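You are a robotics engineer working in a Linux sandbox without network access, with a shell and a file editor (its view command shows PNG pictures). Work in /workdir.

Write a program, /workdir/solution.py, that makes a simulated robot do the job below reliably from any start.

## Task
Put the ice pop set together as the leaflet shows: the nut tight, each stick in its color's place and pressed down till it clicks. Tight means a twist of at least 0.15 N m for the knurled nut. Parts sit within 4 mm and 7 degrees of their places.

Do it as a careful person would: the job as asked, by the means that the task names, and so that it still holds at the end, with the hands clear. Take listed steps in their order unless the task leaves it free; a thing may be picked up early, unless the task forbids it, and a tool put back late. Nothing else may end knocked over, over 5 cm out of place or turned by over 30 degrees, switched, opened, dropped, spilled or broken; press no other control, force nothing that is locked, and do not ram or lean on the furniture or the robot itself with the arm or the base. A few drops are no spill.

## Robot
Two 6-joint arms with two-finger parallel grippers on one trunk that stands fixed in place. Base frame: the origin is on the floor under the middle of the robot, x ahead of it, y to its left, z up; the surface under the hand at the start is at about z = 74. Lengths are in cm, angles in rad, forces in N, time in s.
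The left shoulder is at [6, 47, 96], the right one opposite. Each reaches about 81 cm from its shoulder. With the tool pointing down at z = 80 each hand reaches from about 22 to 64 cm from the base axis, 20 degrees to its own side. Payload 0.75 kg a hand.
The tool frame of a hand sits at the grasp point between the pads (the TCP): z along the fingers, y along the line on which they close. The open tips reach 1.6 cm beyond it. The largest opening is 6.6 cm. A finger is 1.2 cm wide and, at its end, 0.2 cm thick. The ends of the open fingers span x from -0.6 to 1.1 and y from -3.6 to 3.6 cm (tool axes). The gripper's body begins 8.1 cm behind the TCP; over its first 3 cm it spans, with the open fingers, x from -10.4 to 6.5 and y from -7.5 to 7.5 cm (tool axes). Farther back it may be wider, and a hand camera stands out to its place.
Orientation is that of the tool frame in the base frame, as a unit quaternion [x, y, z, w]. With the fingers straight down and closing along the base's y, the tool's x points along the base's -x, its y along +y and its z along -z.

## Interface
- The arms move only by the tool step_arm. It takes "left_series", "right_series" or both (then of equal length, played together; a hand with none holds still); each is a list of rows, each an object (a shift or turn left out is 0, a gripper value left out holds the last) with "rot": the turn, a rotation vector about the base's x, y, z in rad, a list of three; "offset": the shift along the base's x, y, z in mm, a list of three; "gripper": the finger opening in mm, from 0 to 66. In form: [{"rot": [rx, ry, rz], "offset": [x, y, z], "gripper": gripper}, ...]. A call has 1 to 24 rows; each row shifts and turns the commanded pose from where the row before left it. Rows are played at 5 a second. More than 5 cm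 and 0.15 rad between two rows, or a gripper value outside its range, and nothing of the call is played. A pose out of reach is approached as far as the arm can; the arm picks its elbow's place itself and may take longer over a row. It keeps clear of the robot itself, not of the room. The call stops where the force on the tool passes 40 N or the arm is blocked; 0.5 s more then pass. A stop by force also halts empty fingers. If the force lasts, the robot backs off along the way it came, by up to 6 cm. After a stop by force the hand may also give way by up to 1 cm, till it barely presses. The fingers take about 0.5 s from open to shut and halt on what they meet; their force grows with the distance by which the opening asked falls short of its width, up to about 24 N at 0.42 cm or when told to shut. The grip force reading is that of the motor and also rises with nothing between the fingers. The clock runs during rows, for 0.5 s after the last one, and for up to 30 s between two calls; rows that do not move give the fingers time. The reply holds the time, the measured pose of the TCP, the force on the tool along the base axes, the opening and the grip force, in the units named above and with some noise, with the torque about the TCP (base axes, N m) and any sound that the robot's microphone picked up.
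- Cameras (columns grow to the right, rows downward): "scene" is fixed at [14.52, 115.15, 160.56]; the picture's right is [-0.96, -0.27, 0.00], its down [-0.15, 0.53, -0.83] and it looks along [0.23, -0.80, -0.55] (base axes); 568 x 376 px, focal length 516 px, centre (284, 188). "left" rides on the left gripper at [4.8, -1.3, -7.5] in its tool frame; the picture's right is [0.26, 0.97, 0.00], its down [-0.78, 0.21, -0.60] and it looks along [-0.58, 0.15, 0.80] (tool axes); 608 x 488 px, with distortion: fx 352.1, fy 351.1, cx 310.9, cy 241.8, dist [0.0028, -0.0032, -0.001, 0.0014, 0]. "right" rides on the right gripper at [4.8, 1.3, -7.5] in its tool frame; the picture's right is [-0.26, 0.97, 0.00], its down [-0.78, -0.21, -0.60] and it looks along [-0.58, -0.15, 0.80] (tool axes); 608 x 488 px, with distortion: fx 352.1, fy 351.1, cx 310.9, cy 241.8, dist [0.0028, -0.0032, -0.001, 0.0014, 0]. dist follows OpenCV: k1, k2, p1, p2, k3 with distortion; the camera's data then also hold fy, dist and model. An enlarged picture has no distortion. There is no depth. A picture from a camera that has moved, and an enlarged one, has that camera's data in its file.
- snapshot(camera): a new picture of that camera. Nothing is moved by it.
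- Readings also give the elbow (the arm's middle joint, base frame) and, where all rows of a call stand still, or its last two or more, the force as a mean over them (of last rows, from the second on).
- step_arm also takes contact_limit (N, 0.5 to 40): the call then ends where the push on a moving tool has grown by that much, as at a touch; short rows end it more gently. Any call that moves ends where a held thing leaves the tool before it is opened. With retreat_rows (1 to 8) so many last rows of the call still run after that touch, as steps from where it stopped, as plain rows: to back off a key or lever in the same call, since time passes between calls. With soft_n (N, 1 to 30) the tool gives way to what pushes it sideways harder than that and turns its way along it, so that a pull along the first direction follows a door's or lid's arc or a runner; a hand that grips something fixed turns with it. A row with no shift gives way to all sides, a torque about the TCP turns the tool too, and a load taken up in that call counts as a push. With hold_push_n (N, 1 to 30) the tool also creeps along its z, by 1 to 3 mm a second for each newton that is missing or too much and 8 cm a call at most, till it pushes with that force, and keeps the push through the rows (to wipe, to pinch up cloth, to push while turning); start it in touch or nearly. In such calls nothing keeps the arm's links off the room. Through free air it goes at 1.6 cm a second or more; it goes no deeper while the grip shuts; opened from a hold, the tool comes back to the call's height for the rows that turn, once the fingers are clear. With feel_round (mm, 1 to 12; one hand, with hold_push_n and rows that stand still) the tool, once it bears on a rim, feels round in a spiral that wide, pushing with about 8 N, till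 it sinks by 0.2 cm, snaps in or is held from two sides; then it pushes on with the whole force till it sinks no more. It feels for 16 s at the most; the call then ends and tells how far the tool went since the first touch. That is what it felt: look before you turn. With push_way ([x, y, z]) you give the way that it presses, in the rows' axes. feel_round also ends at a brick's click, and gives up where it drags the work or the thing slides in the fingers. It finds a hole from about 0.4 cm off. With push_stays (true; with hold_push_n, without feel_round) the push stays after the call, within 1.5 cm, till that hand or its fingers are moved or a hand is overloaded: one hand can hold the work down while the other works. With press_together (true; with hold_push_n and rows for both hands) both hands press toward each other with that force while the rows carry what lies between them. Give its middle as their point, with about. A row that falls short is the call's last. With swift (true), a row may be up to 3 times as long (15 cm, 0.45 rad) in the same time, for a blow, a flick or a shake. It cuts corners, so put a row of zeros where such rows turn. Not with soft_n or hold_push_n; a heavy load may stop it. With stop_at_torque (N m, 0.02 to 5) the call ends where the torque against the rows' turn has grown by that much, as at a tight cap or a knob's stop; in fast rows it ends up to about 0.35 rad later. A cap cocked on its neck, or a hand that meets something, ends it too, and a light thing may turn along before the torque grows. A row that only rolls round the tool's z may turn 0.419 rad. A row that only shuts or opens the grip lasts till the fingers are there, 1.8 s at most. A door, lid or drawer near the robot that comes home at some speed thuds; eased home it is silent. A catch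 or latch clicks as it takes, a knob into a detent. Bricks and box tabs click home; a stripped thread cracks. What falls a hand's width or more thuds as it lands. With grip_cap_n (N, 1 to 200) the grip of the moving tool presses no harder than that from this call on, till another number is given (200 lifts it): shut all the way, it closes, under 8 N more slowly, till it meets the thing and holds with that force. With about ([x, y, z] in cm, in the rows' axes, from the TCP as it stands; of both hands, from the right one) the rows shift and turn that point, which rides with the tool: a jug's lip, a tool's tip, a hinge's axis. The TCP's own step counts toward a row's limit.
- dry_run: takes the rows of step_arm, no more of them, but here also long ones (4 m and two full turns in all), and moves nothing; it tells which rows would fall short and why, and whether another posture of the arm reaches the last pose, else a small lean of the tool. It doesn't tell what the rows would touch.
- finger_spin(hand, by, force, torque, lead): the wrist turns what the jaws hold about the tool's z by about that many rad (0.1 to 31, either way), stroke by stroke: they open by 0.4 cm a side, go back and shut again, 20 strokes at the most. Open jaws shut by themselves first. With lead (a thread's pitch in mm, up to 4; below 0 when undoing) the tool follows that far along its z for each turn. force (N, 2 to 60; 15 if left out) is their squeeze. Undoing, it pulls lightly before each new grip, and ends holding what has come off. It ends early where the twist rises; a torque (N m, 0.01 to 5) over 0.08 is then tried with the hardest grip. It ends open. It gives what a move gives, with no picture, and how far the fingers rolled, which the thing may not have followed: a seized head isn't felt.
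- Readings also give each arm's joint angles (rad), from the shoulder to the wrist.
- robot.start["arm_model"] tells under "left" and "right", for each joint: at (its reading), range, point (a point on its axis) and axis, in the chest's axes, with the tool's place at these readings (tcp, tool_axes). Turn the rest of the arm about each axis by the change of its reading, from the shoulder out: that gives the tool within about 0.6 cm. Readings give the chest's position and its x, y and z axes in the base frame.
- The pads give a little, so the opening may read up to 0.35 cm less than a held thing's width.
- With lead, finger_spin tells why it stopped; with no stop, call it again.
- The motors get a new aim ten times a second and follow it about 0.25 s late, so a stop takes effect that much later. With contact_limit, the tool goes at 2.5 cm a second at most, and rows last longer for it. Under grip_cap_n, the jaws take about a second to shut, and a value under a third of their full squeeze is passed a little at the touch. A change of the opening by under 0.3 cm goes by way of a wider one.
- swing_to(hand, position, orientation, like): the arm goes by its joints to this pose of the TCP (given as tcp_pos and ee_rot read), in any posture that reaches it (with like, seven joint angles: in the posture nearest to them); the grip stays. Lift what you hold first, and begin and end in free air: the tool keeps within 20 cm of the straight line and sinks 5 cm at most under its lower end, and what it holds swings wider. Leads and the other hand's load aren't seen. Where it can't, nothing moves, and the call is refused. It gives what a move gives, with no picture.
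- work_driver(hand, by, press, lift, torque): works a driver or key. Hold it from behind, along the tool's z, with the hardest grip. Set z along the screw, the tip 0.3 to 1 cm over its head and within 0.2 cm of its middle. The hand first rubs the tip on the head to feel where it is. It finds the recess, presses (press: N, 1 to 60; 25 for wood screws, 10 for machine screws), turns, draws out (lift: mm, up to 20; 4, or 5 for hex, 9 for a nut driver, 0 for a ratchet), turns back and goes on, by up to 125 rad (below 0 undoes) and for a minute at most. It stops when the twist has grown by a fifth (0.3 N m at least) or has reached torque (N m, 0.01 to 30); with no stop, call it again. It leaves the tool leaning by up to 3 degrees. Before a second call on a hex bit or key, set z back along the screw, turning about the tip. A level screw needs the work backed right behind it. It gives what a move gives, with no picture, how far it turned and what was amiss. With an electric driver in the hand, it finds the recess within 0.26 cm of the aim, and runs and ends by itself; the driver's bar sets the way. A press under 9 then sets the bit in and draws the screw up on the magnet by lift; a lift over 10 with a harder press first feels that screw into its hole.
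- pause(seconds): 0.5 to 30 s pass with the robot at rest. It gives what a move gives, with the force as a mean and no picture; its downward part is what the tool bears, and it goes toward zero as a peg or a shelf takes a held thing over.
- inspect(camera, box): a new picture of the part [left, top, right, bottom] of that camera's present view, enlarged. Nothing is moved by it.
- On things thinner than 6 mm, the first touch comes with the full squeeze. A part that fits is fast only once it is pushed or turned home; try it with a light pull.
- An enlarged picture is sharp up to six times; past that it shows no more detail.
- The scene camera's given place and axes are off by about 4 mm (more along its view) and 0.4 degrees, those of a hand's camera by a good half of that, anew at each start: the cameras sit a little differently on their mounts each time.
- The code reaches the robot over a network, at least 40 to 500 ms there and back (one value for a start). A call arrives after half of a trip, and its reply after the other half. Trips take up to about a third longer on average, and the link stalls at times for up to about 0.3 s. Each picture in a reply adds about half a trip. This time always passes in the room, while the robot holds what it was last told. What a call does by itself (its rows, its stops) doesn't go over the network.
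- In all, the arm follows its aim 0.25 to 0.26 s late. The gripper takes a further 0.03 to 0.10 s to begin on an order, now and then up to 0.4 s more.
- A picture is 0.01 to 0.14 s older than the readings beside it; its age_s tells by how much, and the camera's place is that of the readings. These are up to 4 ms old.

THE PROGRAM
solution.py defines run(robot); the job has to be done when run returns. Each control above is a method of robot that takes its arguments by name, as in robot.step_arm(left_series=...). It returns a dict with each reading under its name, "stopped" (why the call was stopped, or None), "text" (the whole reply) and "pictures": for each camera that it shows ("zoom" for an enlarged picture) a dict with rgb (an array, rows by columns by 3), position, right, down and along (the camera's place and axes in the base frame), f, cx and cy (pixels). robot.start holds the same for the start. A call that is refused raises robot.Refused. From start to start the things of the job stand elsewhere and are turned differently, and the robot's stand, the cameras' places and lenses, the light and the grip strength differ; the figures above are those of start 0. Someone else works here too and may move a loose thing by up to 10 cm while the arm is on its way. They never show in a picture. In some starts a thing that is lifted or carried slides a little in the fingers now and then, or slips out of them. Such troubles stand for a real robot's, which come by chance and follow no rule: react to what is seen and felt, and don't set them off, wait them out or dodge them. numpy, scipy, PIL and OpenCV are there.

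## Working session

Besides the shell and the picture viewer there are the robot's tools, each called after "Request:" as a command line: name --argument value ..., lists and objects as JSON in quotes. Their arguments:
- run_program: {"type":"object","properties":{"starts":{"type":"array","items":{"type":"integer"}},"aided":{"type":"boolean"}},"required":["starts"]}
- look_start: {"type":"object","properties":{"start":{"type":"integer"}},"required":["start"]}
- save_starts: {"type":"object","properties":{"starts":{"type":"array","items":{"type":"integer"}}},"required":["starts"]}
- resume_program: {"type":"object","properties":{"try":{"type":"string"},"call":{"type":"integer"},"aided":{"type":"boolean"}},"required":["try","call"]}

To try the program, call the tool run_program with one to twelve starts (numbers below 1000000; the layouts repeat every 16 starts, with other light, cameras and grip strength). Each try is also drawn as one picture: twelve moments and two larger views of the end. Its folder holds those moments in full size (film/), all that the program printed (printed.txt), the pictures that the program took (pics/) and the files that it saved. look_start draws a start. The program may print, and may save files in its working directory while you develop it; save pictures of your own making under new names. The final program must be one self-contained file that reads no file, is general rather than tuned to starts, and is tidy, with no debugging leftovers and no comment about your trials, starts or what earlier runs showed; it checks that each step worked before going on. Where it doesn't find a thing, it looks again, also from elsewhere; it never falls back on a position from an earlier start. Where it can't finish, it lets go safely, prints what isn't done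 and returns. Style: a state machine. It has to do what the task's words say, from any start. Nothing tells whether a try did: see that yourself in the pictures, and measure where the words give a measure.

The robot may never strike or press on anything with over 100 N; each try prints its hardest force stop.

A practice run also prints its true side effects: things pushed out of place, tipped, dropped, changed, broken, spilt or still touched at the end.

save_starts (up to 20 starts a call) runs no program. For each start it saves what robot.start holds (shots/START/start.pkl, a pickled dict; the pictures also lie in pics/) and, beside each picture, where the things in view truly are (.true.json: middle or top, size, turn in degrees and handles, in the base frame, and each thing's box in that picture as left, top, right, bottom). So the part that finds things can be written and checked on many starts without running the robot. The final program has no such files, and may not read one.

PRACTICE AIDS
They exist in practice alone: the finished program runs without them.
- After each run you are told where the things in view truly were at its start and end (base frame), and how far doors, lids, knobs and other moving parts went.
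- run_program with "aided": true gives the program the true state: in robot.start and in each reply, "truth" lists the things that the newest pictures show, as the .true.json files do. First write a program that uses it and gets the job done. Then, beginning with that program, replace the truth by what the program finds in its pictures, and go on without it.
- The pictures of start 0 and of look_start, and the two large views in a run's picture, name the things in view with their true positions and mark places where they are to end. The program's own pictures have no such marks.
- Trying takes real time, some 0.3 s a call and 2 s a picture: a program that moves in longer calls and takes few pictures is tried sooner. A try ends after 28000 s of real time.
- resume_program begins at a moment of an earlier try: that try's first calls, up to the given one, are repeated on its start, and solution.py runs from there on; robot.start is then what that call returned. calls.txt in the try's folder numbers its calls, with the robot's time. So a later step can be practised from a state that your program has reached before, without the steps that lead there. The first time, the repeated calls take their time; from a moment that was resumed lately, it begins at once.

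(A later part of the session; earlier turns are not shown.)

Request:
run_program --starts '[57,58,59,60,61,62,63,64,65,67]'

```text
start 57: the program ran to its end; ended at 1276 s after 731 calls; force stops 0; side effects: none; picture: runs/027_start57/film.png
truly, at the start (base frame, cm): ice pop stand middle [50.6, -6.4, 78.3], turned -90.0 degrees; slotted frame middle [57.6, 24.8, 77.2], turned -91.0 degrees; ice pop mold middle [38.5, 42.7, 75.5], turned 179.0 degrees; ice pop mold middle [32.8, 17.5, 78.4], turned -38.0 degrees; ice pop mold middle [35.5, 5.6, 78.4], turned -34.0 degrees; ice pop mold middle [47.0, 32.2, 78.9], turned -91.0 degrees; ice pop mold middle [61.2, 8.6, 78.4], turned -173.0 degrees; ice pop mold middle [38.4, -8.3, 78.4], turned 173.0 degrees; knurled nut middle [61.2, -18.6, 74.8], turned -92.0 degrees; blue pop stick middle [64.7, -14.9, 76.8], turned -78.0 degrees; purple pop stick middle [35.8, -19.0, 76.8], turned 108.0 degrees; pink pop stick middle [40.2, -13.4, 75.8], turned 144.0 degrees; pink pop stick middle [37.6, -40.9, 76.8], turned -69.0 degrees; purple pop stick middle [70.1, -33.4, 76.8], turned 10.0 degrees; blue pop stick middle [44.3, -29.9, 77.3], turned 61.0 degrees; stick drying board middle [48.6, -32.0, 77.2], turned -90.0 degrees
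truly, at the end (base frame, cm): ice pop stand middle [42.1, 63.4, 78.3], turned 91.0 degrees; slotted frame middle [42.1, 63.4, 82.4], turned 91.0 degrees; ice pop mold middle [45.6, 63.5, 80.1], turned 91.0 degrees; ice pop mold middle [45.4, 70.2, 80.1], turned 91.0 degrees; ice pop mold middle [38.7, 56.7, 80.1], turned 91.0 degrees; ice pop mold middle [45.9, 56.9, 80.1], turned 91.0 degrees; ice pop mold middle [38.6, 63.5, 80.1], turned 91.0 degrees; ice pop mold middle [38.4, 69.9, 80.1], turned 91.0 degrees; knurled nut middle [42.1, 63.4, 82.5], turned -22.0 degrees; blue pop stick middle [38.7, 56.7, 83.9], turned 91.0 degrees; purple pop stick middle [38.6, 63.5, 83.9], turned 92.0 degrees; pink pop stick middle [38.4, 70.0, 83.9], turned -88.0 degrees; pink pop stick middle [45.9, 56.9, 83.9], turned 92.0 degrees; purple pop stick middle [45.6, 63.5, 83.9], turned -88.0 degrees; blue pop stick middle [45.5, 70.2, 83.9], turned 91.0 degrees; purple t-shirt middle [43.9, -60.7, 77.1], its own corners (two of the hem, then the upper outer ends) [[38.3, -68.6, 74.2], [36.1, -51.2, 74.5], [43.0, -54.1, 74.1], [43.9, -62.9, 74.1]], the middle of its top edge [45.6, -53.3, 74.6], 19% lying open
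The ice pop set is put together.

start 58: the program ran to its end; ended at 1253 s after 732 calls; force stops 0; side effects: none; picture: runs/027_start58/film.png
truly, at the start (base frame, cm): ice pop stand middle [46.9, -0.9, 78.3], turned -88.0 degrees; slotted frame middle [51.8, 28.3, 77.2], turned -90.0 degrees; ice pop mold middle [29.6, 18.4, 78.4], turned 78.0 degrees; ice pop mold middle [33.6, 3.9, 78.4], turned -69.0 degrees; ice pop mold middle [32.1, 11.3, 78.4], turned -84.0 degrees; ice pop mold middle [41.0, 35.6, 78.9], turned -90.0 degrees; ice pop mold middle [41.3, 49.5, 78.4], turned -98.0 degrees; ice pop mold middle [60.5, 1.3, 78.4], turned -99.0 degrees; knurled nut middle [41.3, -42.2, 74.8], turned 33.0 degrees; blue pop stick middle [30.5, -35.6, 76.8], turned -91.0 degrees; purple pop stick middle [31.5, -20.9, 76.8], turned -147.0 degrees; pink pop stick middle [60.6, -36.4, 76.8], turned -90.0 degrees; pink pop stick middle [58.2, -25.3, 75.8], turned -68.0 degrees; purple pop stick middle [59.9, -17.7, 75.8], turned -127.0 degrees; blue pop stick middle [36.1, -41.6, 75.4], turned 92.0 degrees; mold drying board middle [45.0, 28.4, 75.5], turned -90.0 degrees
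truly, at the end (base frame, cm): ice pop stand middle [39.6, 67.9, 78.3], turned -90.0 degrees; slotted frame middle [39.6, 67.9, 82.4], turned 90.0 degrees; ice pop mold middle [36.0, 61.3, 80.1], turned -90.0 degrees; ice pop mold middle [36.0, 74.6, 80.1], turned 90.0 degrees; ice pop mold middle [43.2, 74.5, 80.1], turned 89.0 degrees; ice pop mold middle [43.3, 61.3, 80.1], turned 90.0 degrees; ice pop mold middle [36.0, 68.0, 80.1], turned -90.0 degrees; ice pop mold middle [43.3, 68.0, 80.1], turned -90.0 degrees; knurled nut middle [39.6, 67.9, 82.5], turned -90.0 degrees; blue pop stick middle [43.2, 74.5, 84.0], turned 90.0 degrees; purple pop stick middle [36.0, 68.0, 83.9], turned 90.0 degrees; pink pop stick middle [43.3, 61.3, 83.9], turned 90.0 degrees; pink pop stick middle [36.0, 74.7, 83.9], turned 91.0 degrees; purple pop stick middle [43.3, 68.0, 83.9], turned 90.0 degrees; blue pop stick middle [36.0, 61.2, 83.9], turned -90.0 degrees; purple t-shirt middle [38.9, -55.7, 77.1], its own corners (two of the hem, then the upper outer ends) [[33.3, -63.6, 74.2], [31.1, -46.2, 74.5], [38.0, -49.1, 74.1], [38.9, -57.9, 74.1]], the middle of its top edge [40.7, -48.2, 74.6], 19% lying open
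STICKS: the stick is not where it was
The ice pop set is put together.

start 59: the program ran to its end; ended at 1288 s after 689 calls; force stops 0; side effects: none; picture: runs/027_start59/film.png
truly, at the start (base frame, cm): ice pop stand middle [47.6, 5.5, 78.3], turned -90.0 degrees; slotted frame middle [51.4, 34.0, 77.2], turned -90.0 degrees; ice pop mold middle [32.4, 18.6, 78.4], turned -139.0 degrees; ice pop mold middle [29.8, 2.9, 78.4], turned -124.0 degrees; ice pop mold middle [39.0, 54.6, 78.4], turned -96.0 degrees; ice pop mold middle [58.6, 16.8, 78.4], turned 28.0 degrees; ice pop mold middle [28.8, 38.0, 78.4], turned 68.0 degrees; ice pop mold middle [40.6, 26.8, 78.9], turned -90.0 degrees; knurled nut middle [38.5, -27.9, 75.3], turned 116.0 degrees; blue pop stick middle [40.9, -9.2, 75.8], turned -116.0 degrees; purple pop stick middle [33.7, -18.9, 75.8], turned -90.0 degrees; pink pop stick middle [33.7, -4.1, 76.8], turned 40.0 degrees; pink pop stick middle [28.7, 10.6, 76.8], turned 179.0 degrees; purple pop stick middle [61.8, -12.8, 76.8], turned -74.0 degrees; blue pop stick middle [30.1, -10.8, 76.8], turned 78.0 degrees; mold drying board middle [44.6, 34.0, 75.5], turned -90.0 degrees
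truly, at the end (base frame, cm): ice pop stand middle [38.2, 74.0, 78.3], turned -90.0 degrees; slotted frame middle [38.2, 74.0, 82.4], turned 90.0 degrees; ice pop mold middle [41.9, 67.3, 80.1], turned -89.0 degrees; ice pop mold middle [41.9, 80.7, 80.1], turned 90.0 degrees; ice pop mold middle [34.5, 67.3, 80.1], turned -90.0 degrees; ice pop mold middle [34.7, 74.0, 80.1], turned -90.0 degrees; ice pop mold middle [41.9, 74.1, 80.1], turned 90.0 degrees; ice pop mold middle [34.7, 80.6, 80.1], turned 90.0 degrees; knurled nut middle [38.2, 74.0, 82.5], turned -22.0 degrees; blue pop stick middle [34.6, 67.2, 83.9], turned -90.0 degrees; purple pop stick middle [34.7, 74.0, 84.0], turned -90.0 degrees; pink pop stick middle [34.7, 80.6, 83.9], turned 89.0 degrees; pink pop stick middle [41.9, 67.4, 83.9], turned 91.0 degrees; purple pop stick middle [41.9, 74.2, 83.9], turned 90.0 degrees; blue pop stick middle [41.9, 80.7, 84.0], turned -89.0 degrees; purple t-shirt middle [38.9, -50.7, 77.1], its own corners (two of the hem, then the upper outer ends) [[33.3, -58.6, 74.2], [31.1, -41.2, 74.5], [38.0, -44.1, 74.1], [38.9, -52.9, 74.1]], the middle of its top edge [40.6, -43.3, 74.6], 19% lying open
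The ice pop set is put together.

start 60: the program ran to its end; ended at 1424 s after 695 calls; force stops 0; side effects: none; picture: runs/027_start60/film.png
truly, at the start (base frame, cm): ice pop stand middle [56.2, 14.3, 78.3], turned -125.0 degrees; slotted frame middle [56.4, 44.0, 77.2], turned -90.0 degrees; ice pop mold middle [45.0, 61.2, 75.5], turned 18.0 degrees; ice pop mold middle [33.8, 38.7, 78.4], turned -64.0 degrees; ice pop mold middle [35.6, 63.9, 78.4], turned -171.0 degrees; ice pop mold middle [37.7, 21.2, 78.4], turned -30.0 degrees; ice pop mold middle [32.3, 30.4, 78.4], turned -74.0 degrees; ice pop mold middle [32.7, 49.2, 78.4], turned -92.0 degrees; knurled nut middle [38.5, -23.8, 74.8], turned 174.0 degrees; blue pop stick middle [36.0, 10.2, 76.8], turned 116.0 degrees; purple pop stick middle [32.1, -2.9, 76.8], turned -91.0 degrees; pink pop stick middle [45.6, -11.2, 76.3], turned 106.0 degrees; pink pop stick middle [68.4, -24.8, 76.8], turned -14.0 degrees; purple pop stick middle [51.4, -23.3, 80.3], turned -135.0 degrees; blue pop stick middle [67.9, -10.9, 76.8], turned 28.0 degrees; mold drying board middle [49.6, 44.0, 75.5], turned -90.0 degrees
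truly, at the end (base frame, cm): ice pop stand middle [44.3, 73.8, 78.3], turned 0.0 degrees; slotted frame middle [44.3, 73.8, 82.4], turned 0.0 degrees; ice pop mold middle [44.4, 77.4, 80.1], turned -180.0 degrees; ice pop mold middle [37.8, 77.3, 80.1], turned 0.0 degrees; ice pop mold middle [51.0, 77.5, 80.1], turned -180.0 degrees; ice pop mold middle [51.0, 70.2, 80.1], turned 1.0 degrees; ice pop mold middle [37.8, 70.2, 80.1], turned 0.0 degrees; ice pop mold middle [44.4, 70.3, 80.1], turned -180.0 degrees; knurled nut middle [44.3, 73.8, 82.5], turned 89.0 degrees; blue pop stick middle [51.0, 70.1, 84.0], turned -179.0 degrees; purple pop stick middle [44.5, 70.3, 83.9], turned 0.0 degrees; pink pop stick middle [51.1, 77.4, 83.9], turned -180.0 degrees; pink pop stick middle [37.9, 70.2, 84.0], turned 180.0 degrees; purple pop stick middle [44.4, 77.4, 83.9], turned 0.0 degrees; blue pop stick middle [37.8, 77.3, 84.0], turned -179.0 degrees; mold drying board middle [49.6, 44.0, 75.5], turned -90.0 degrees
The ice pop set is put together.

start 61: the program ran to its end; ended at 1427 s after 682 calls; force stops 0; side effects: none; picture: runs/027_start61/film.png
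truly, at the start (base frame, cm): ice pop stand middle [40.1, 6.6, 78.3], turned -107.0 degrees; slotted frame middle [51.4, 34.0, 77.2], turned -90.0 degrees; ice pop mold middle [28.4, 39.1, 78.4], turned 78.0 degrees; ice pop mold middle [34.6, 34.0, 78.9], turned -90.0 degrees; ice pop mold middle [28.6, 23.6, 78.4], turned 16.0 degrees; ice pop mold middle [34.7, 51.2, 78.4], turned 63.0 degrees; ice pop mold middle [40.6, 34.0, 78.9], turned -90.0 degrees; ice pop mold middle [59.7, 9.9, 78.4], turned 136.0 degrees; knurled nut middle [32.3, -19.8, 74.8], turned 147.0 degrees; blue pop stick middle [58.6, -7.4, 76.8], turned 90.0 degrees; purple pop stick middle [59.9, 0.3, 76.8], turned -22.0 degrees; pink pop stick middle [36.7, -41.0, 75.6], turned 67.0 degrees; pink pop stick middle [68.2, -22.1, 76.8], turned -6.0 degrees; purple pop stick middle [35.7, -23.7, 76.4], turned -88.0 degrees; blue pop stick middle [35.2, -6.6, 76.7], turned 102.0 degrees; stick drying board middle [44.2, -20.3, 77.2], turned -88.0 degrees
truly, at the end (base frame, cm): ice pop stand middle [40.1, 69.5, 78.3], turned -91.0 degrees; slotted frame middle [40.1, 69.5, 82.4], turned 89.0 degrees; ice pop mold middle [36.6, 69.6, 80.1], turned -91.0 degrees; ice pop mold middle [36.4, 62.8, 80.1], turned 89.0 degrees; ice pop mold middle [43.7, 76.0, 80.1], turned 89.0 degrees; ice pop mold middle [36.7, 76.0, 80.1], turned 89.0 degrees; ice pop mold middle [43.7, 62.9, 80.1], turned 89.0 degrees; ice pop mold middle [43.8, 69.3, 80.1], turned -91.0 degrees; knurled nut middle [40.1, 69.5, 82.5], turned 100.0 degrees; blue pop stick middle [36.4, 62.9, 84.0], turned -91.0 degrees; purple pop stick middle [43.8, 69.3, 83.9], turned 88.0 degrees; pink pop stick middle [36.7, 76.1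, 83.9], turned -90.0 degrees; pink pop stick middle [43.7, 62.9, 83.9], turned -91.0 degrees; purple pop stick middle [36.6, 69.6, 83.9], turned -90.0 degrees; blue pop stick middle [43.8, 76.0, 84.0], turned -91.0 degrees; purple t-shirt middle [39.0, -50.6, 77.0], its own corners (two of the hem, then the upper outer ends) [[33.3, -58.6, 74.2], [31.2, -41.2, 74.5], [38.4, -44.0, 74.1], [38.9, -52.8, 74.1]], the middle of its top edge [41.0, -43.2, 74.4], 19% lying open
The ice pop set is put together.

start 62: the program ran to its end; ended at 1394 s after 806 calls; force stops 0; side effects: none; picture: runs/027_start62/film.png
truly, at the start (base frame, cm): ice pop stand middle [57.6, 0.5, 78.3], turned -90.0 degrees; slotted frame middle [61.4, 29.0, 77.2], turned -90.0 degrees; ice pop mold middle [37.9, 36.6, 78.4], turned -1.0 degrees; ice pop mold middle [42.6, 46.1, 78.4], turned 145.0 degrees; ice pop mold middle [36.8, 25.9, 78.4], turned 87.0 degrees; ice pop mold middle [58.4, 49.6, 78.4], turned -87.0 degrees; ice pop mold middle [40.7, 11.8, 78.4], turned 61.0 degrees; ice pop mold middle [73.5, 27.2, 78.4], turned -120.0 degrees; knurled nut middle [74.3, -26.5, 74.8], turned 157.0 degrees; blue pop stick middle [39.7, -20.2, 76.8], turned 81.0 degrees; purple pop stick middle [66.3, -13.3, 76.8], turned -95.0 degrees; pink pop stick middle [48.5, 1.2, 75.6], turned 121.0 degrees; pink pop stick middle [50.0, -31.3, 76.3], turned 5.0 degrees; purple pop stick middle [43.3, -28.6, 75.8], turned -101.0 degrees; blue pop stick middle [42.0, -6.2, 76.8], turned 88.0 degrees; stick drying board middle [53.6, -27.0, 77.2], turned -90.0 degrees
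truly, at the end (base frame, cm): ice pop stand middle [45.3, 63.6, 78.3], turned 90.0 degrees; slotted frame middle [45.2, 63.6, 82.4], turned -90.0 degrees; ice pop mold middle [41.5, 70.2, 80.1], turned 90.0 degrees; ice pop mold middle [48.8, 70.3, 80.1], turned -90.0 degrees; ice pop mold middle [41.6, 56.9, 80.1], turned -89.0 degrees; ice pop mold middle [41.5, 63.6, 80.1], turned -90.0 degrees; ice pop mold middle [48.9, 57.1, 80.1], turned -90.0 degrees; ice pop mold middle [48.8, 63.6, 80.1], turned 90.0 degrees; knurled nut middle [45.3, 63.6, 82.5], turned -134.0 degrees; blue pop stick middle [41.7, 57.0, 83.9], turned 91.0 degrees; purple pop stick middle [48.8, 63.6, 83.9], turned 90.0 degrees; pink pop stick middle [41.5, 70.2, 84.0], turned -90.0 degrees; pink pop stick middle [48.9, 57.1, 83.9], turned -90.0 degrees; purple pop stick middle [41.5, 63.6, 83.9], turned -90.0 degrees; blue pop stick middle [48.8, 70.3, 83.9], turned 90.0 degrees; purple t-shirt middle [48.9, -55.7, 77.1], its own corners (two of the hem, then the upper outer ends) [[43.3, -63.6, 74.2], [41.2, -46.2, 74.5], [48.0, -49.1, 74.1], [48.9, -57.8, 74.1]], the middle of its top edge [50.7, -48.2, 74.6], 19% lying open
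MOLDS: the left arm cannot reach that pose
RECOVER: the mold did not stay where it was put
The ice pop set is put together.

start 63: the program ran to its end; ended at 1679 s after 939 calls; force stops 0; side effects: none; picture: runs/027_start63/film.png
truly, at the start (base frame, cm): ice pop stand middle [55.7, -2.5, 78.3], turned -5.0 degrees; slotted frame middle [56.4, 19.0, 77.2], turned -90.0 degrees; ice pop mold middle [34.0, 28.1, 78.4], turned -178.0 degrees; ice pop mold middle [34.7, -14.4, 78.4], turned -117.0 degrees; ice pop mold middle [57.5, -20.0, 78.4], turned 170.0 degrees; ice pop mold middle [32.8, 19.7, 78.4], turned -134.0 degrees; ice pop mold middle [32.6, 11.0, 78.4], turned 95.0 degrees; ice pop mold middle [38.7, 36.8, 78.4], turned 38.0 degrees; knurled nut middle [40.8, -16.3, 74.8], turned 88.0 degrees; blue pop stick middle [62.8, -36.3, 75.8], turned 85.0 degrees; purple pop stick middle [40.1, -22.7, 76.8], turned 69.0 degrees; pink pop stick middle [37.4, -53.1, 76.8], turned -166.0 degrees; pink pop stick middle [35.9, 4.9, 76.8], turned 122.0 degrees; purple pop stick middle [36.9, -19.5, 76.8], turned 72.0 degrees; blue pop stick middle [70.3, -38.6, 75.8], turned 12.0 degrees; stick drying board middle [48.0, -36.2, 77.2], turned -90.0 degrees
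truly, at the end (base frame, cm): ice pop stand middle [50.4, 63.2, 78.3], turned -89.0 degrees; slotted frame middle [50.5, 63.2, 82.4], turned 91.0 degrees; ice pop mold middle [54.1, 69.8, 80.1], turned -89.0 degrees; ice pop mold middle [54.0, 63.3, 80.1], turned -89.0 degrees; ice pop mold middle [46.8, 63.2, 80.1], turned -89.0 degrees; ice pop mold middle [54.1, 56.7, 80.1], turned 91.0 degrees; ice pop mold middle [46.7, 69.7, 80.1], turned -89.0 degrees; ice pop mold middle [47.0, 56.6, 80.1], turned 91.0 degrees; knurled nut middle [50.4, 63.2, 82.5], turned 153.0 degrees; blue pop stick middle [54.1, 69.7, 84.0], turned -90.0 degrees; purple pop stick middle [46.8, 63.3, 83.9], turned -90.0 degrees; pink pop stick middle [54.1, 56.7, 83.9], turned 91.0 degrees; pink pop stick middle [46.8, 69.8, 83.9], turned 91.0 degrees; purple pop stick middle [54.0, 63.3, 83.9], turned -88.0 degrees; blue pop stick middle [47.0, 56.7, 83.9], turned 90.0 degrees; purple t-shirt middle [43.9, -65.7, 77.1], its own corners (two of the hem, then the upper outer ends) [[38.3, -73.6, 74.2], [36.1, -56.2, 74.5], [43.0, -59.1, 74.1], [43.9, -67.9, 74.1]], the middle of its top edge [45.6, -58.3, 74.6], 19% lying open
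FRAME: the stand is not where it was
STICKS: the left hand does not see the stick
The ice pop set is put together.

start 64: the program ran to its end; ended at 1220 s after 675 calls; force stops 0; side effects: none; picture: runs/027_start64/film.png
truly, at the start (base frame, cm): ice pop stand middle [52.6, 3.7, 78.3], turned -94.0 degrees; slotted frame middle [61.4, 29.0, 77.2], turned -90.0 degrees; ice pop mold middle [37.9, 22.9, 78.4], turned 29.0 degrees; ice pop mold middle [38.5, 36.4, 78.4], turned -153.0 degrees; ice pop mold middle [40.3, 11.2, 78.4], turned -59.0 degrees; ice pop mold middle [45.8, 46.5, 78.4], turned -64.0 degrees; ice pop mold middle [40.8, -1.7, 78.4], turned 83.0 degrees; ice pop mold middle [58.5, 45.0, 78.4], turned -137.0 degrees; knurled nut middle [38.4, -17.9, 74.8], turned 76.0 degrees; blue pop stick middle [70.7, -29.2, 76.8], turned -60.0 degrees; purple pop stick middle [69.0, -7.6, 76.2], turned 130.0 degrees; pink pop stick middle [35.5, -24.1, 75.8], turned -159.0 degrees; pink pop stick middle [38.5, -13.4, 76.8], turned -122.0 degrees; purple pop stick middle [37.5, -36.4, 76.8], turned -90.0 degrees; blue pop stick middle [65.6, -37.7, 76.8], turned -129.0 degrees; mold drying board middle [54.6, 29.0, 75.5], turned -90.0 degrees
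truly, at the end (base frame, cm): ice pop stand middle [45.7, 64.9, 78.3], turned 91.0 degrees; slotted frame middle [45.8, 64.9, 82.4], turned 91.0 degrees; ice pop mold middle [49.3, 65.0, 80.1], turned 91.0 degrees; ice pop mold middle [42.2, 58.2, 80.1], turned -89.0 degrees; ice pop mold middle [42.1, 71.4, 80.1], turned 91.0 degrees; ice pop mold middle [49.4, 58.3, 80.1], turned 91.0 degrees; ice pop mold middle [42.2, 64.8, 80.1], turned -89.0 degrees; ice pop mold middle [49.3, 71.6, 80.1], turned -89.0 degrees; knurled nut middle [45.7, 64.9, 82.5], turned 146.0 degrees; blue pop stick middle [42.2, 58.3, 83.9], turned 91.0 degrees; purple pop stick middle [49.3, 65.1, 83.9], turned 91.0 degrees; pink pop stick middle [49.4, 58.3, 83.9], turned -89.0 degrees; pink pop stick middle [42.2, 71.4, 83.9], turned 91.0 degrees; purple pop stick middle [42.2, 64.9, 84.0], turned 91.0 degrees; blue pop stick middle [49.3, 71.7, 83.9], turned 91.0 degrees; purple t-shirt middle [48.9, -55.7, 77.1], its own corners (two of the hem, then the upper outer ends) [[43.3, -63.6, 74.2], [41.1, -46.2, 74.5], [48.0, -49.1, 74.1], [48.9, -57.9, 74.1]], the middle of its top edge [50.6, -48.3, 74.6], 19% lying open
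The ice pop set is put together.

start 65: the program ran to its end; ended at 1355 s after 797 calls; force stops 0; side effects: none; picture: runs/027_start65/film.png
truly, at the start (base frame, cm): ice pop stand middle [42.8, -10.3, 78.3], turned 153.0 degrees; slotted frame middle [56.4, 14.0, 77.2], turned -90.0 degrees; ice pop mold middle [33.2, 4.7, 78.4], turned -18.0 degrees; ice pop mold middle [39.6, 14.0, 78.9], turned -90.0 degrees; ice pop mold middle [39.6, 6.8, 78.9], turned -90.0 degrees; ice pop mold middle [42.9, 29.9, 78.4], turned 15.0 degrees; ice pop mold middle [34.1, 27.7, 78.4], turned 169.0 degrees; ice pop mold middle [33.2, 17.6, 78.4], turned 161.0 degrees; knurled nut middle [38.3, -34.2, 74.8], turned -104.0 degrees; blue pop stick middle [59.2, -10.3, 76.8], turned 136.0 degrees; purple pop stick middle [62.3, -35.0, 75.8], turned 57.0 degrees; pink pop stick middle [42.4, -43.0, 76.4], turned -89.0 degrees; pink pop stick middle [39.2, -25.6, 76.8], turned -172.0 degrees; purple pop stick middle [63.3, -45.1, 75.8], turned -97.0 degrees; blue pop stick middle [41.4, -47.5, 77.3], turned 21.0 degrees; stick drying board middle [48.6, -42.0, 77.2], turned -90.0 degrees
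truly, at the end (base frame, cm): ice pop stand middle [43.8, 57.3, 78.3], turned 89.0 degrees; slotted frame middle [43.8, 57.4, 82.4], turned 89.0 degrees; ice pop mold middle [40.3, 64.1, 80.1], turned 89.0 degrees; ice pop mold middle [40.2, 57.6, 80.1], turned 89.0 degrees; ice pop mold middle [47.5, 63.9, 80.1], turned 88.0 degrees; ice pop mold middle [47.5, 57.3, 80.1], turned 89.0 degrees; ice pop mold middle [40.1, 50.9, 80.1], turned -90.0 degrees; ice pop mold middle [47.4, 50.7, 80.1], turned -91.0 degrees; knurled nut middle [43.8, 57.3, 82.5], turned 123.0 degrees; blue pop stick middle [40.1, 51.0, 84.0], turned 89.0 degrees; purple pop stick middle [47.5, 57.3, 83.9], turned 89.0 degrees; pink pop stick middle [47.4, 50.7, 83.9], turned -91.0 degrees; pink pop stick middle [40.3, 64.1, 83.9], turned 89.0 degrees; purple pop stick middle [40.2, 57.6, 83.9], turned 89.0 degrees; blue pop stick middle [47.5, 63.9, 83.9], turned 88.0 degrees; purple t-shirt middle [43.9, -70.7, 77.1], its own corners (two of the hem, then the upper outer ends) [[38.3, -78.6, 74.2], [36.1, -61.2, 74.5], [43.0, -64.1, 74.1], [43.9, -72.9, 74.1]], the middle of its top edge [45.6, -63.3, 74.6], 19% lying open
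MOLDS: the mold board is not where it was
The ice pop set is put together.

start 67: the program ran to its end; ended at 1500 s after 820 calls; force stops 0; side effects: none; picture: runs/027_start67/film.png
truly, at the start (base frame, cm): ice pop stand middle [50.6, 1.6, 78.3], turned 11.0 degrees; slotted frame middle [53.1, 28.2, 77.2], turned -88.0 degrees; ice pop mold middle [30.4, 44.4, 78.4], turned 111.0 degrees; ice pop mold middle [28.1, 27.2, 78.4], turned -94.0 degrees; ice pop mold middle [44.5, 10.5, 75.7], turned -162.0 degrees; ice pop mold middle [42.1, 50.9, 78.4], turned -100.0 degrees; ice pop mold middle [42.3, 27.9, 78.9], turned -88.0 degrees; ice pop mold middle [30.4, -3.8, 78.4], turned -25.0 degrees; knurled nut middle [28.4, -20.4, 74.8], turned 139.0 degrees; blue pop stick middle [27.3, -6.2, 76.8], turned 145.0 degrees; purple pop stick middle [30.4, 13.8, 76.8], turned 117.0 degrees; pink pop stick middle [42.3, -5.2, 77.6], turned 83.0 degrees; pink pop stick middle [37.6, -32.2, 76.3], turned -108.0 degrees; purple pop stick middle [58.5, -40.8, 76.8], turned -89.0 degrees; blue pop stick middle [55.5, -29.8, 75.7], turned -111.0 degrees; mold drying board middle [46.3, 28.1, 75.5], turned -88.0 degrees
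truly, at the end (base frame, cm): ice pop stand middle [33.6, 73.6, 78.3], turned -86.0 degrees; slotted frame middle [33.6, 73.6, 82.4], turned 94.0 degrees; ice pop mold middle [37.7, 67.3, 80.1], turned -87.0 degrees; ice pop mold middle [36.9, 80.6, 80.1], turned 94.0 degrees; ice pop mold middle [30.0, 73.4, 80.1], turned 94.0 degrees; ice pop mold middle [37.1, 73.8, 80.1], turned -86.0 degrees; ice pop mold middle [30.5, 66.8, 80.1], turned 93.0 degrees; ice pop mold middle [29.5, 80.1, 80.1], turned 94.0 degrees; knurled nut middle [33.6, 73.6, 82.5], turned -12.0 degrees; blue pop stick middle [36.9, 80.6, 83.9], turned 94.0 degrees; purple pop stick middle [37.2, 73.8, 83.9], turned -86.0 degrees; pink pop stick middle [29.5, 80.0, 83.9], turned -85.0 degrees; pink pop stick middle [37.7, 67.2, 84.0], turned -86.0 degrees; purple pop stick middle [30.0, 73.3, 83.9], turned -85.0 degrees; blue pop stick middle [30.5, 66.8, 83.9], turned -86.0 degrees; purple t-shirt middle [38.9, -55.7, 77.1], its own corners (two of the hem, then the upper outer ends) [[33.3, -63.6, 74.2], [31.1, -46.2, 74.5], [38.0, -49.1, 74.1], [38.9, -57.9, 74.1]], the middle of its top edge [40.6, -48.3, 74.6], 19% lying open
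STICKS: stopped in row 19 (right hand): the held thing left the tool; the commanded pose is now the measured one
The ice pop set is put together.
```

```bash
cd /workdir; ls runs/027_start57; head -c 1500 runs/027_start57/calls.txt; echo; cat measure.py | head -40; grep -c . runs/027_start*/calls.txt
```

```text
calls.txt
film
film.png
pics
printed.txt
solution.py
1 0.8 s swing_to
2 4.6 s step_arm
3 5.3 s swing_to
4 8.7 s step_arm
5 9.7 s step_arm
6 9.8 s snapshot
7 11.8 s step_arm
8 11.8 s snapshot
9 14.1 s step_arm
10 14.1 s snapshot
11 16.4 s step_arm
12 16.4 s snapshot
13 19.5 s step_arm
14 19.5 s snapshot
15 21.8 s step_arm
16 21.8 s snapshot
17 24.1 s step_arm
18 24.1 s snapshot
19 26.3 s step_arm
20 26.4 s snapshot
21 29.6 s step_arm
22 29.7 s snapshot
23 32.1 s step_arm
24 32.2 s snapshot
25 34.4 s step_arm
26 34.5 s snapshot
27 37.5 s step_arm
28 37.6 s snapshot
29 43.0 s step_arm
30 43.1 s snapshot
31 45.9 s step_arm
32 46.0 s snapshot
33 48.2 s step_arm
34 48.2 s snapshot
35 51.3 s step_arm
36 51.3 s snapshot
37 53.8 s step_arm
38 53.8 s snapshot
39 57.3 s step_arm
40 57.3 s snapshot
41 63.0 s step_arm
42 64.3 s step_arm
43 64.4 s snapshot
44 67.8 s step_arm
45 68.8 s step_arm
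46 68.9 s snapshot
47 70.9 s step_arm
48 71.0 s snapshot
49 73.2 s step_arm
50 73.2 s snapshot
51 75.5 s step_arm
52 75.5 s snapshot
53 78.6 s step_arm
54 78.6 s snapshot
55 80.9 s step_arm
56 80.9 s snapshot
57 83.2 s step_arm
58 83.2 s snapshot
59 85.4 s step_arm
60 85.5 s snapshot
61 88.7 s step_arm
62 88.8 s snapshot
63 91.2 s step_arm
64 91.3 s snapshot
65 93.5 s step_arm
66 93.6 s snapshot
67 96.6 s step_arm
68 96.7 s snapshot
69 102.1 s step_arm
70 102.2 s snapshot
71 105.0 s step_arm
72 105.1 s snapshot
73 107.3 s step_arm
74 107.4 s snapshot
75 110.4 s step_arm
76 110.4 s snapshot
77 112.9 s step_arm
78 112.9 s snapshot
79 116.3 s step_arm
80 
from ld import *
exec(open('src/a_geo.py').read()+open('src/b_shape.py').read())
P=dict(
 stand=dict(r=1.4,t=.7,px=8.2,pr=.75,ph=7.4,nr=.35,nh=8.3,sr=.3),
 frame=dict(r=1.4,t=.5,sx=6.2,sy=3.3,sa=2.4,sb=1.4,sr=.9,hx=8.2,hr=.42,cr=.42,tx=10.8,ta=.3,tb=1.6),
 mold=dict(ba=2.0,bb=1.05,br=.7,na=2.3,nb=1.3,nr=.8,f0=6.2,f1=6.6,fr=1.1,ia=2.05,ib=1.05,ir=.6),
 stick=dict(cr=1.0,ct=.4,top=4.0,ha=1.1,hb=.6,hr=.8,pa=2.0,pb=1.,pr=.6,pd=.5,ba=.5,bb=.15),
 nut=dict(r=1.2),
 )
def build(k,p):
    class N: pass
    q=N(); q.__dict__.update(p)
    if k=='stand':
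        s=[slab(11.5,6.2,q.r,0,q.t)]+[[disc(q.pr,q.t+.6,x),disc(q.pr,q.ph,x)] for x in(-q.px,0,q.px)]+[[disc(q.nr,q.ph,x),disc(q.nr,q.nh-.25,x),disc(q.nr*.45,q.nh,x)] for x in(-q.px,q.px)]+[[disc(q.sr,q.ph),disc(q.sr,8.55),disc(q.sr*.6,8.7)]]
        return Shape(s),4.35
    if k=='frame':
        s=[slab(11.2,5.8,q.r,0,q.t)]+[slab(q.ta,q.tb,.1,q.t,2.5,x) for x in(-q.tx,q.tx)]
        o=[(0,ring(q.sa,q.sb,q.sr,q.t,x,y),1) for x in(-q.sx,0,q.sx) for y in(-q.sy,q.sy)]+[(0,disc(r,q.t,x,n=12),1) for x,r in((-q.hx,q.hr),(0,q.cr),(q.hx,q.hr))]
        return Shape(s,o),1.25
    if k=='mold':
        return Shape([[ring(q.ba,q.bb,q.br,0),ring(q.na,q.nb,q.nr,q.f0)],slab(2.65,1.65,q.fr,q.f0,q.f1),slab(q.na,q.nb,q.nr,q.f1,8.8)],[(2,ring(q.ia,q.ib,q.ir,8.8),0)]),4.4
    if k=='stick':
        return Shape([slab(2.6,1.6,q.cr,0,q.ct),tongue(q.ha,q.hb,q.hr,q.ct,q.top),slab(q.pa,q.pb,q.pr,-q.pd,0),tongue(q.ba,q.bb,q.ba*.9,-q.pd,q.top-9.6)]),q.top-4.8
    if k=='nut': return Shape([[disc(q.r,0),disc(q.r,1.7)]]),.85
def camT(p):
    R=np.array([p['right'],p['down'],p['along']]).T; u,_,vt=np.linalg.svd(R); return pose(u@vt,p['position'])
def pr(p,c): return c[:,:2]/c[:,2:]*p['f']+[p['cx'],p['cy']]
def draw(im,p,S,T,sc=1,col=(0,255,0)):
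    i,_=S.seen_edges(inv(T)[:3,3],True)
    for u in pr(p,apply(T,S.point[i])): cv2.circle(im,tuple(np.round(((u+.5)*sc-.5)*8).astype(int)),6,col,-1,cv2.LINE_AA,3)
    return im
def match(p,S,T,R):
    i,_=S.seen_edges(inv(T)[:3,3],True); c=apply(T,S.point[i]); u=pr(p,c); d=pr(p,c+.01*S.tangent[i]@T[:3,:3].T)-u; d/=norm(d,axis=1)[:,None]; n=d[:,::-1]*[1,-1]
    s=np.arange(-R-2,R+3); g=(u[:,None]+s[None,:,None]*n[:,None]).astype(np.float32)
    v=cv2.remap(p['im'],g[...,0],g[...,1],cv2.INTER_LINEAR,borderMode=cv2.BORDER_REPLICATE); G=norm(v[:,2:]-v[:,:-2],axis=2)
    m=G[:,1:-1]; pk=(m>=G[:,2:])&(m>G[:,:-2]); sc=np.where(pk,np.sqrt(m)*np.exp(-.5*(s[2:-2]/(R*.7))**2),0); j=sc.argmax(1); a=np.arange(len(j))
    o=s[2:-2][j]+.5*(G[a,j]-G[a,j+2])/(G[a,j]-2*G[a,j+1]+G[a,j+2]-1e-6); ok=(m[a,j]>8)&pk[a,j]&(u>2).all(1)&(u<np.array(p['im'].shape[1::-1])-3).all(1)
    return c[ok],n[ok],o[ok],i[ok]
def jac(p,c,n,o):
    g=np.c_[n,-(n*c[:,:2]).sum(1)/c[:,2]]*(p['f']/c[:,2:]); return np.c_[np.cross(c-o,g),g],g
runs/027_start57/calls.txt:731
runs/027_start58/calls.txt:732
runs/027_start59/calls.txt:689
runs/027_start60/calls.txt:695
runs/027_start61/calls.txt:682
runs/027_start62/calls.txt:806
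runs/027_start63/calls.txt:939
runs/027_start64/calls.txt:675
runs/027_start65/calls.txt:797
runs/027_start67/calls.txt:820
```

View /workdir/runs/027_start62/film.png

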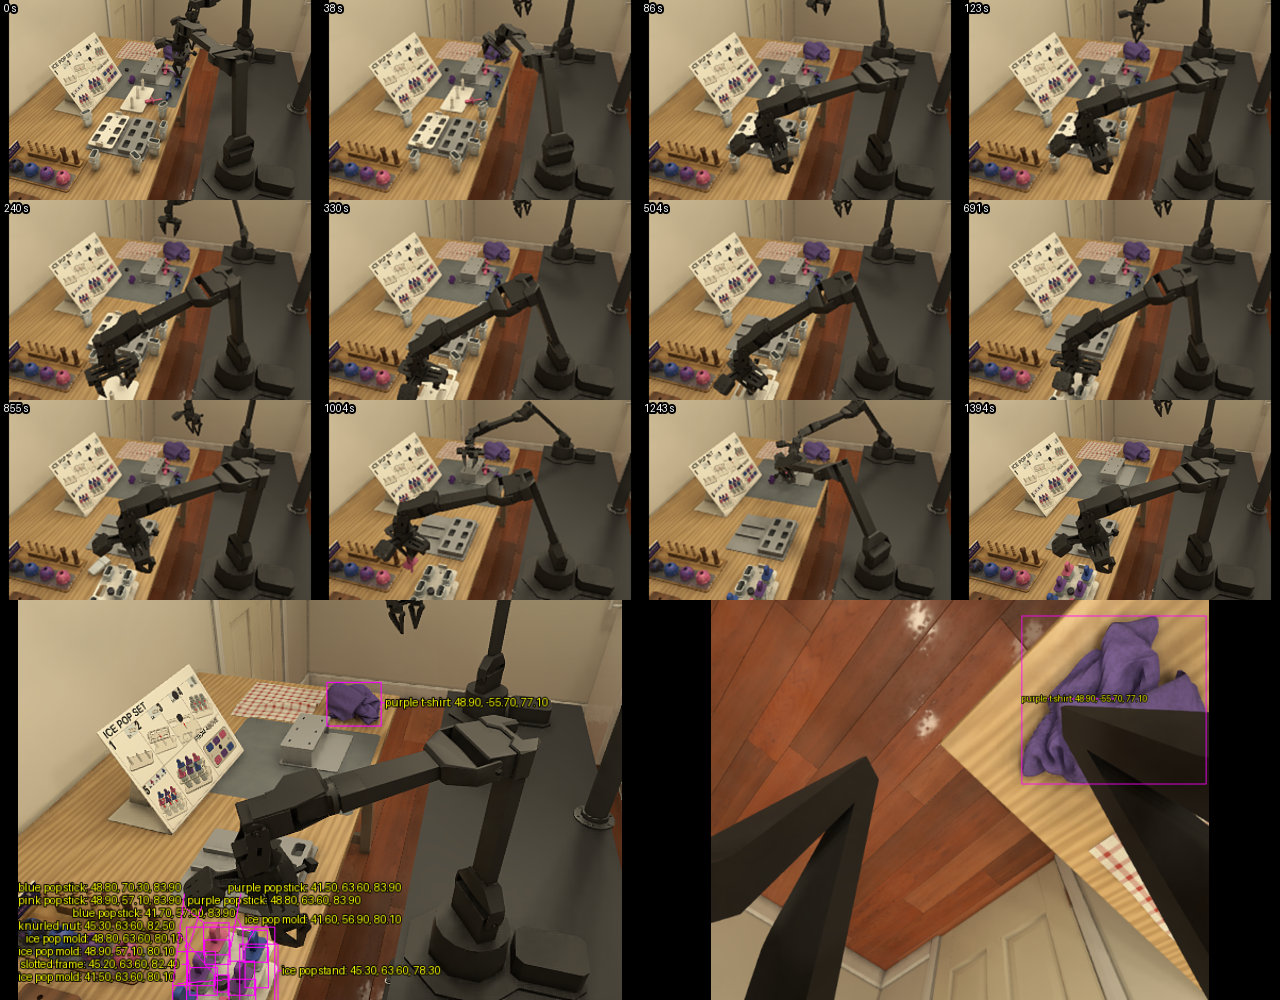

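```bash
cd /workdir && cat > t63.py <<'EOF'
import sys,glob,cv2,numpy as np
ims=[]
for d in sorted(glob.glob(f'runs/{sys.argv[1]}_start*'),key=lambda d:int(d.split('start')[1])):
    f=sorted(glob.glob(d+'/pics/*left.png'),key=lambda f:int(f.split('/')[-1].split('_')[0]))[-2]
    im=cv2.resize(cv2.imread(f),(400,320),interpolation=cv2.INTER_AREA); cv2.putText(im,d.split('_')[1],(5,20),0,.7,(0,255,0),2); ims.append(im)
while len(ims)%4: ims.append(ims[0]*0)
cv2.imwrite(f'v/end_{sys.argv[1]}.png',np.vstack([np.hstack(ims[i:i+4]) for i in range(0,len(ims),4)]))
EOF
python t63.py 027
```

```text
(no output)
```

View /workdir/v/end_027.png

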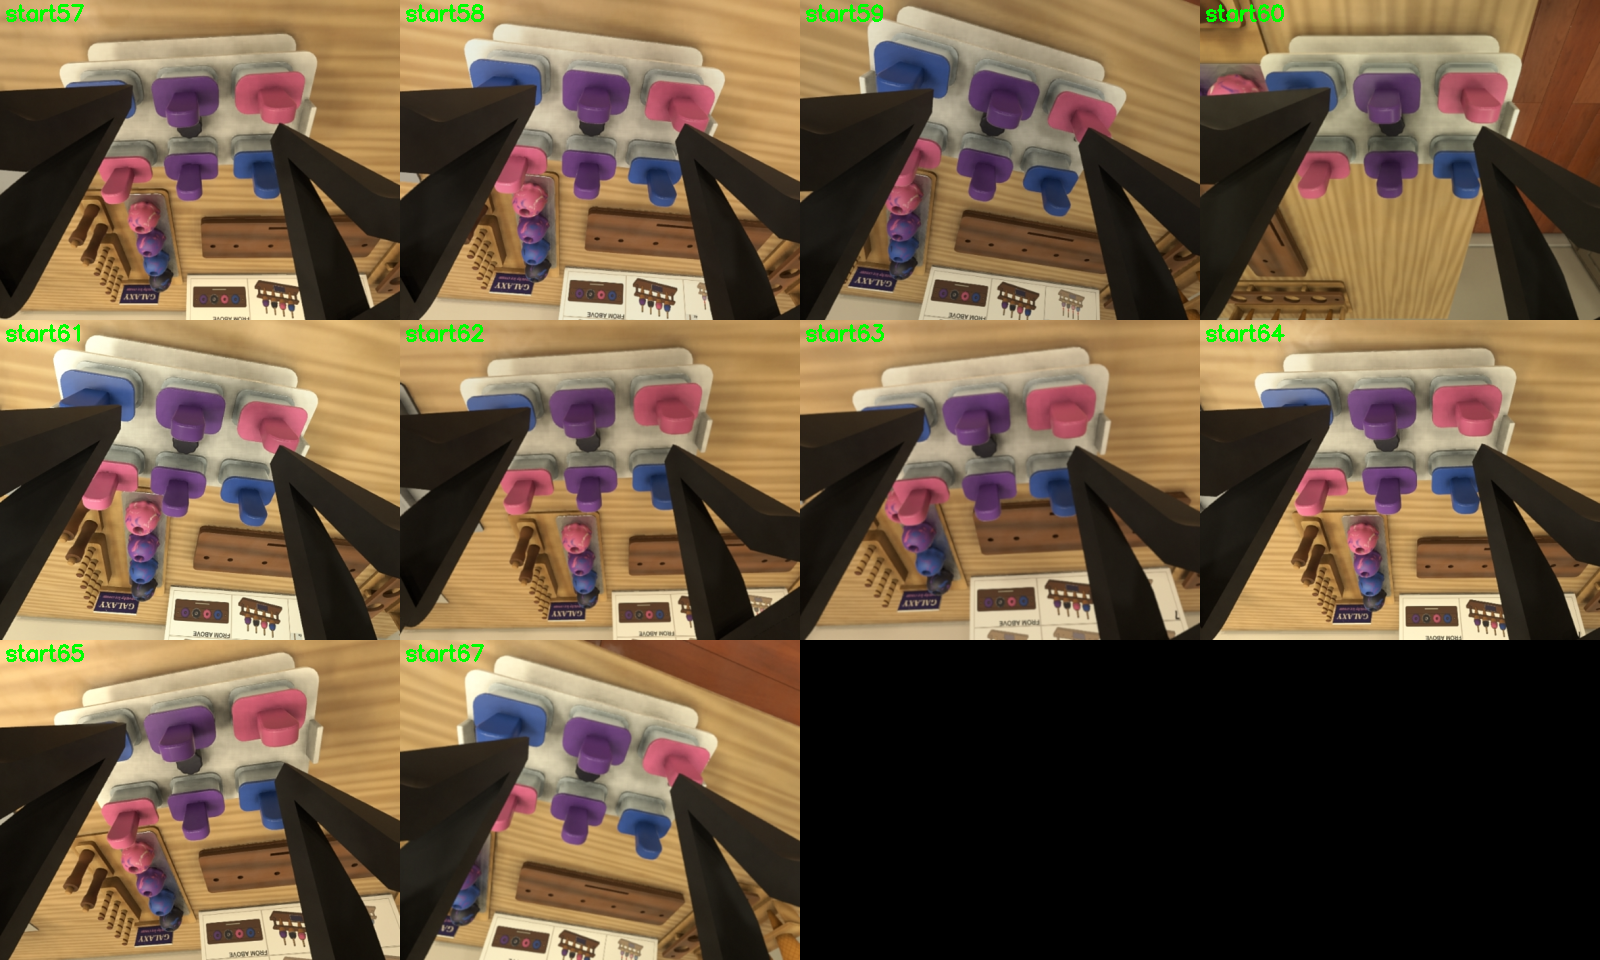

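Request:
run_program --starts '[68,69,70,71,72,114,84,85,86,87,88,130]'

```text
start 68: the simulator could not run this start; take another

start 69: the simulator could not run this start; take another

start 70: the simulator could not run this start; take another

start 71: the simulator could not run this start; take another

start 72: the simulator could not run this start; take another

start 114: the simulator could not run this start; take another

start 84: the simulator could not run this start; take another

start 85: the simulator could not run this start; take another

start 86: the simulator could not run this start; take another

start 87: the simulator could not run this start; take another

start 88: the simulator could not run this start; take another

start 130: the simulator could not run this start; take another
```

```bash
cd /workdir; df -h /workdir /tmp | cat; du -sh runs shots v; ls -d runs/028* 2>/dev/null; cmp solution.py v/final_027.py && echo same; free -g; ps aux --sort=-%mem | head -5 | cut -c1-160
```

```text
Filesystem      Size  Used Avail Use% Mounted on
/dev/vda        252G   15G   67G  18% /
/dev/vda        252G   15G   67G  18% /
13G	runs
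72M	shots
269M	v
runs/028_start114
runs/028_start130
runs/028_start68
runs/028_start69
runs/028_start70
runs/028_start71
runs/028_start72
runs/028_start84
runs/028_start85
runs/028_start86
runs/028_start87
runs/028_start88
same
               total        used        free      shared  buff/cache   available
Mem:               3           0           3           0           0           3
Swap:              0           0           0
USER       PID %CPU %MEM    VSZ   RSS TTY      STAT START   TIME COMMAND
root         1  0.5  0.3  68696 15492 ?        S<Ll Dec22   4:31 /process_api --firecracker-init --addr 0.0.0.0:2024 --max-ws-buffer-size 32768 --block-local-co
agent    12066  0.0  0.1   7112  4228 ?        R    02:24   0:00 ps aux --sort=-%mem
agent    12068  0.0  0.0   7696  3372 ?        S    02:24   0:00 cut -c1-160
```

```bash
cd /workdir && for d in runs/028*; do echo "$d: $(ls $d | tr '\n' ' ') pics=$(ls $d/pics 2>/dev/null | wc -l) last=$(ls -t $d/pics 2>/dev/null| head -1)"; cat $d/printed.txt 2>/dev/null; done; ls -la --time-style=full-iso runs/028_start68 runs/028_start130
```

```text
runs/028_start114: pics printed.txt solution.py  pics=106 last=000_left.json
runs/028_start130: pics printed.txt solution.py  pics=100 last=000_left.json
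runs/028_start68: pics printed.txt solution.py  pics=82 last=000_left.json
runs/028_start69: pics printed.txt solution.py  pics=82 last=000_left.json
runs/028_start70: pics printed.txt solution.py  pics=84 last=000_left.json
runs/028_start71: pics printed.txt solution.py  pics=82 last=000_left.json
runs/028_start72: pics printed.txt solution.py  pics=82 last=000_left.json
runs/028_start84: pics printed.txt solution.py  pics=96 last=000_left.json
runs/028_start85: pics printed.txt solution.py  pics=82 last=000_left.json
runs/028_start86: pics printed.txt solution.py  pics=88 last=000_left.json
runs/028_start87: pics printed.txt solution.py  pics=82 last=000_left.json
runs/028_start88: pics printed.txt solution.py  pics=84 last=000_left.json
runs/028_start130:
total 140
drwxr-xr-x   4 agent agent   4096 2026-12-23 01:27:08.119326130 +0000 .
drwxr-xr-x 119 agent agent   4096 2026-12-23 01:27:47.959327362 +0000 ..
drwxr-xr-x   2 agent agent   4096 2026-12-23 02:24:09.231431907 +0000 .link
drwxr-xr-x   2 agent agent   4096 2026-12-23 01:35:38.647341915 +0000 pics
-rw-r--r--   1 agent agent      0 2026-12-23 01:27:08.075326128 +0000 printed.txt
-rw-r--r--   1 agent agent 123379 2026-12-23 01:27:07.726029752 +0000 solution.py

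runs/028_start68:
total 140
drwxr-xr-x   4 agent agent   4096 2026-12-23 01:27:48.351327374 +0000 .
drwxr-xr-x 119 agent agent   4096 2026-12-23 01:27:47.959327362 +0000 ..
drwxr-xr-x   2 agent agent   4096 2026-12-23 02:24:32.790121484 +0000 .link
drwxr-xr-x   2 agent agent   4096 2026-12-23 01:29:20.717957945 +0000 pics
-rw-r--r--   1 agent agent      0 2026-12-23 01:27:48.327327373 +0000 printed.txt
-rw-r--r--   1 agent agent 123379 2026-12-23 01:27:47.967231552 +0000 solution.py
```

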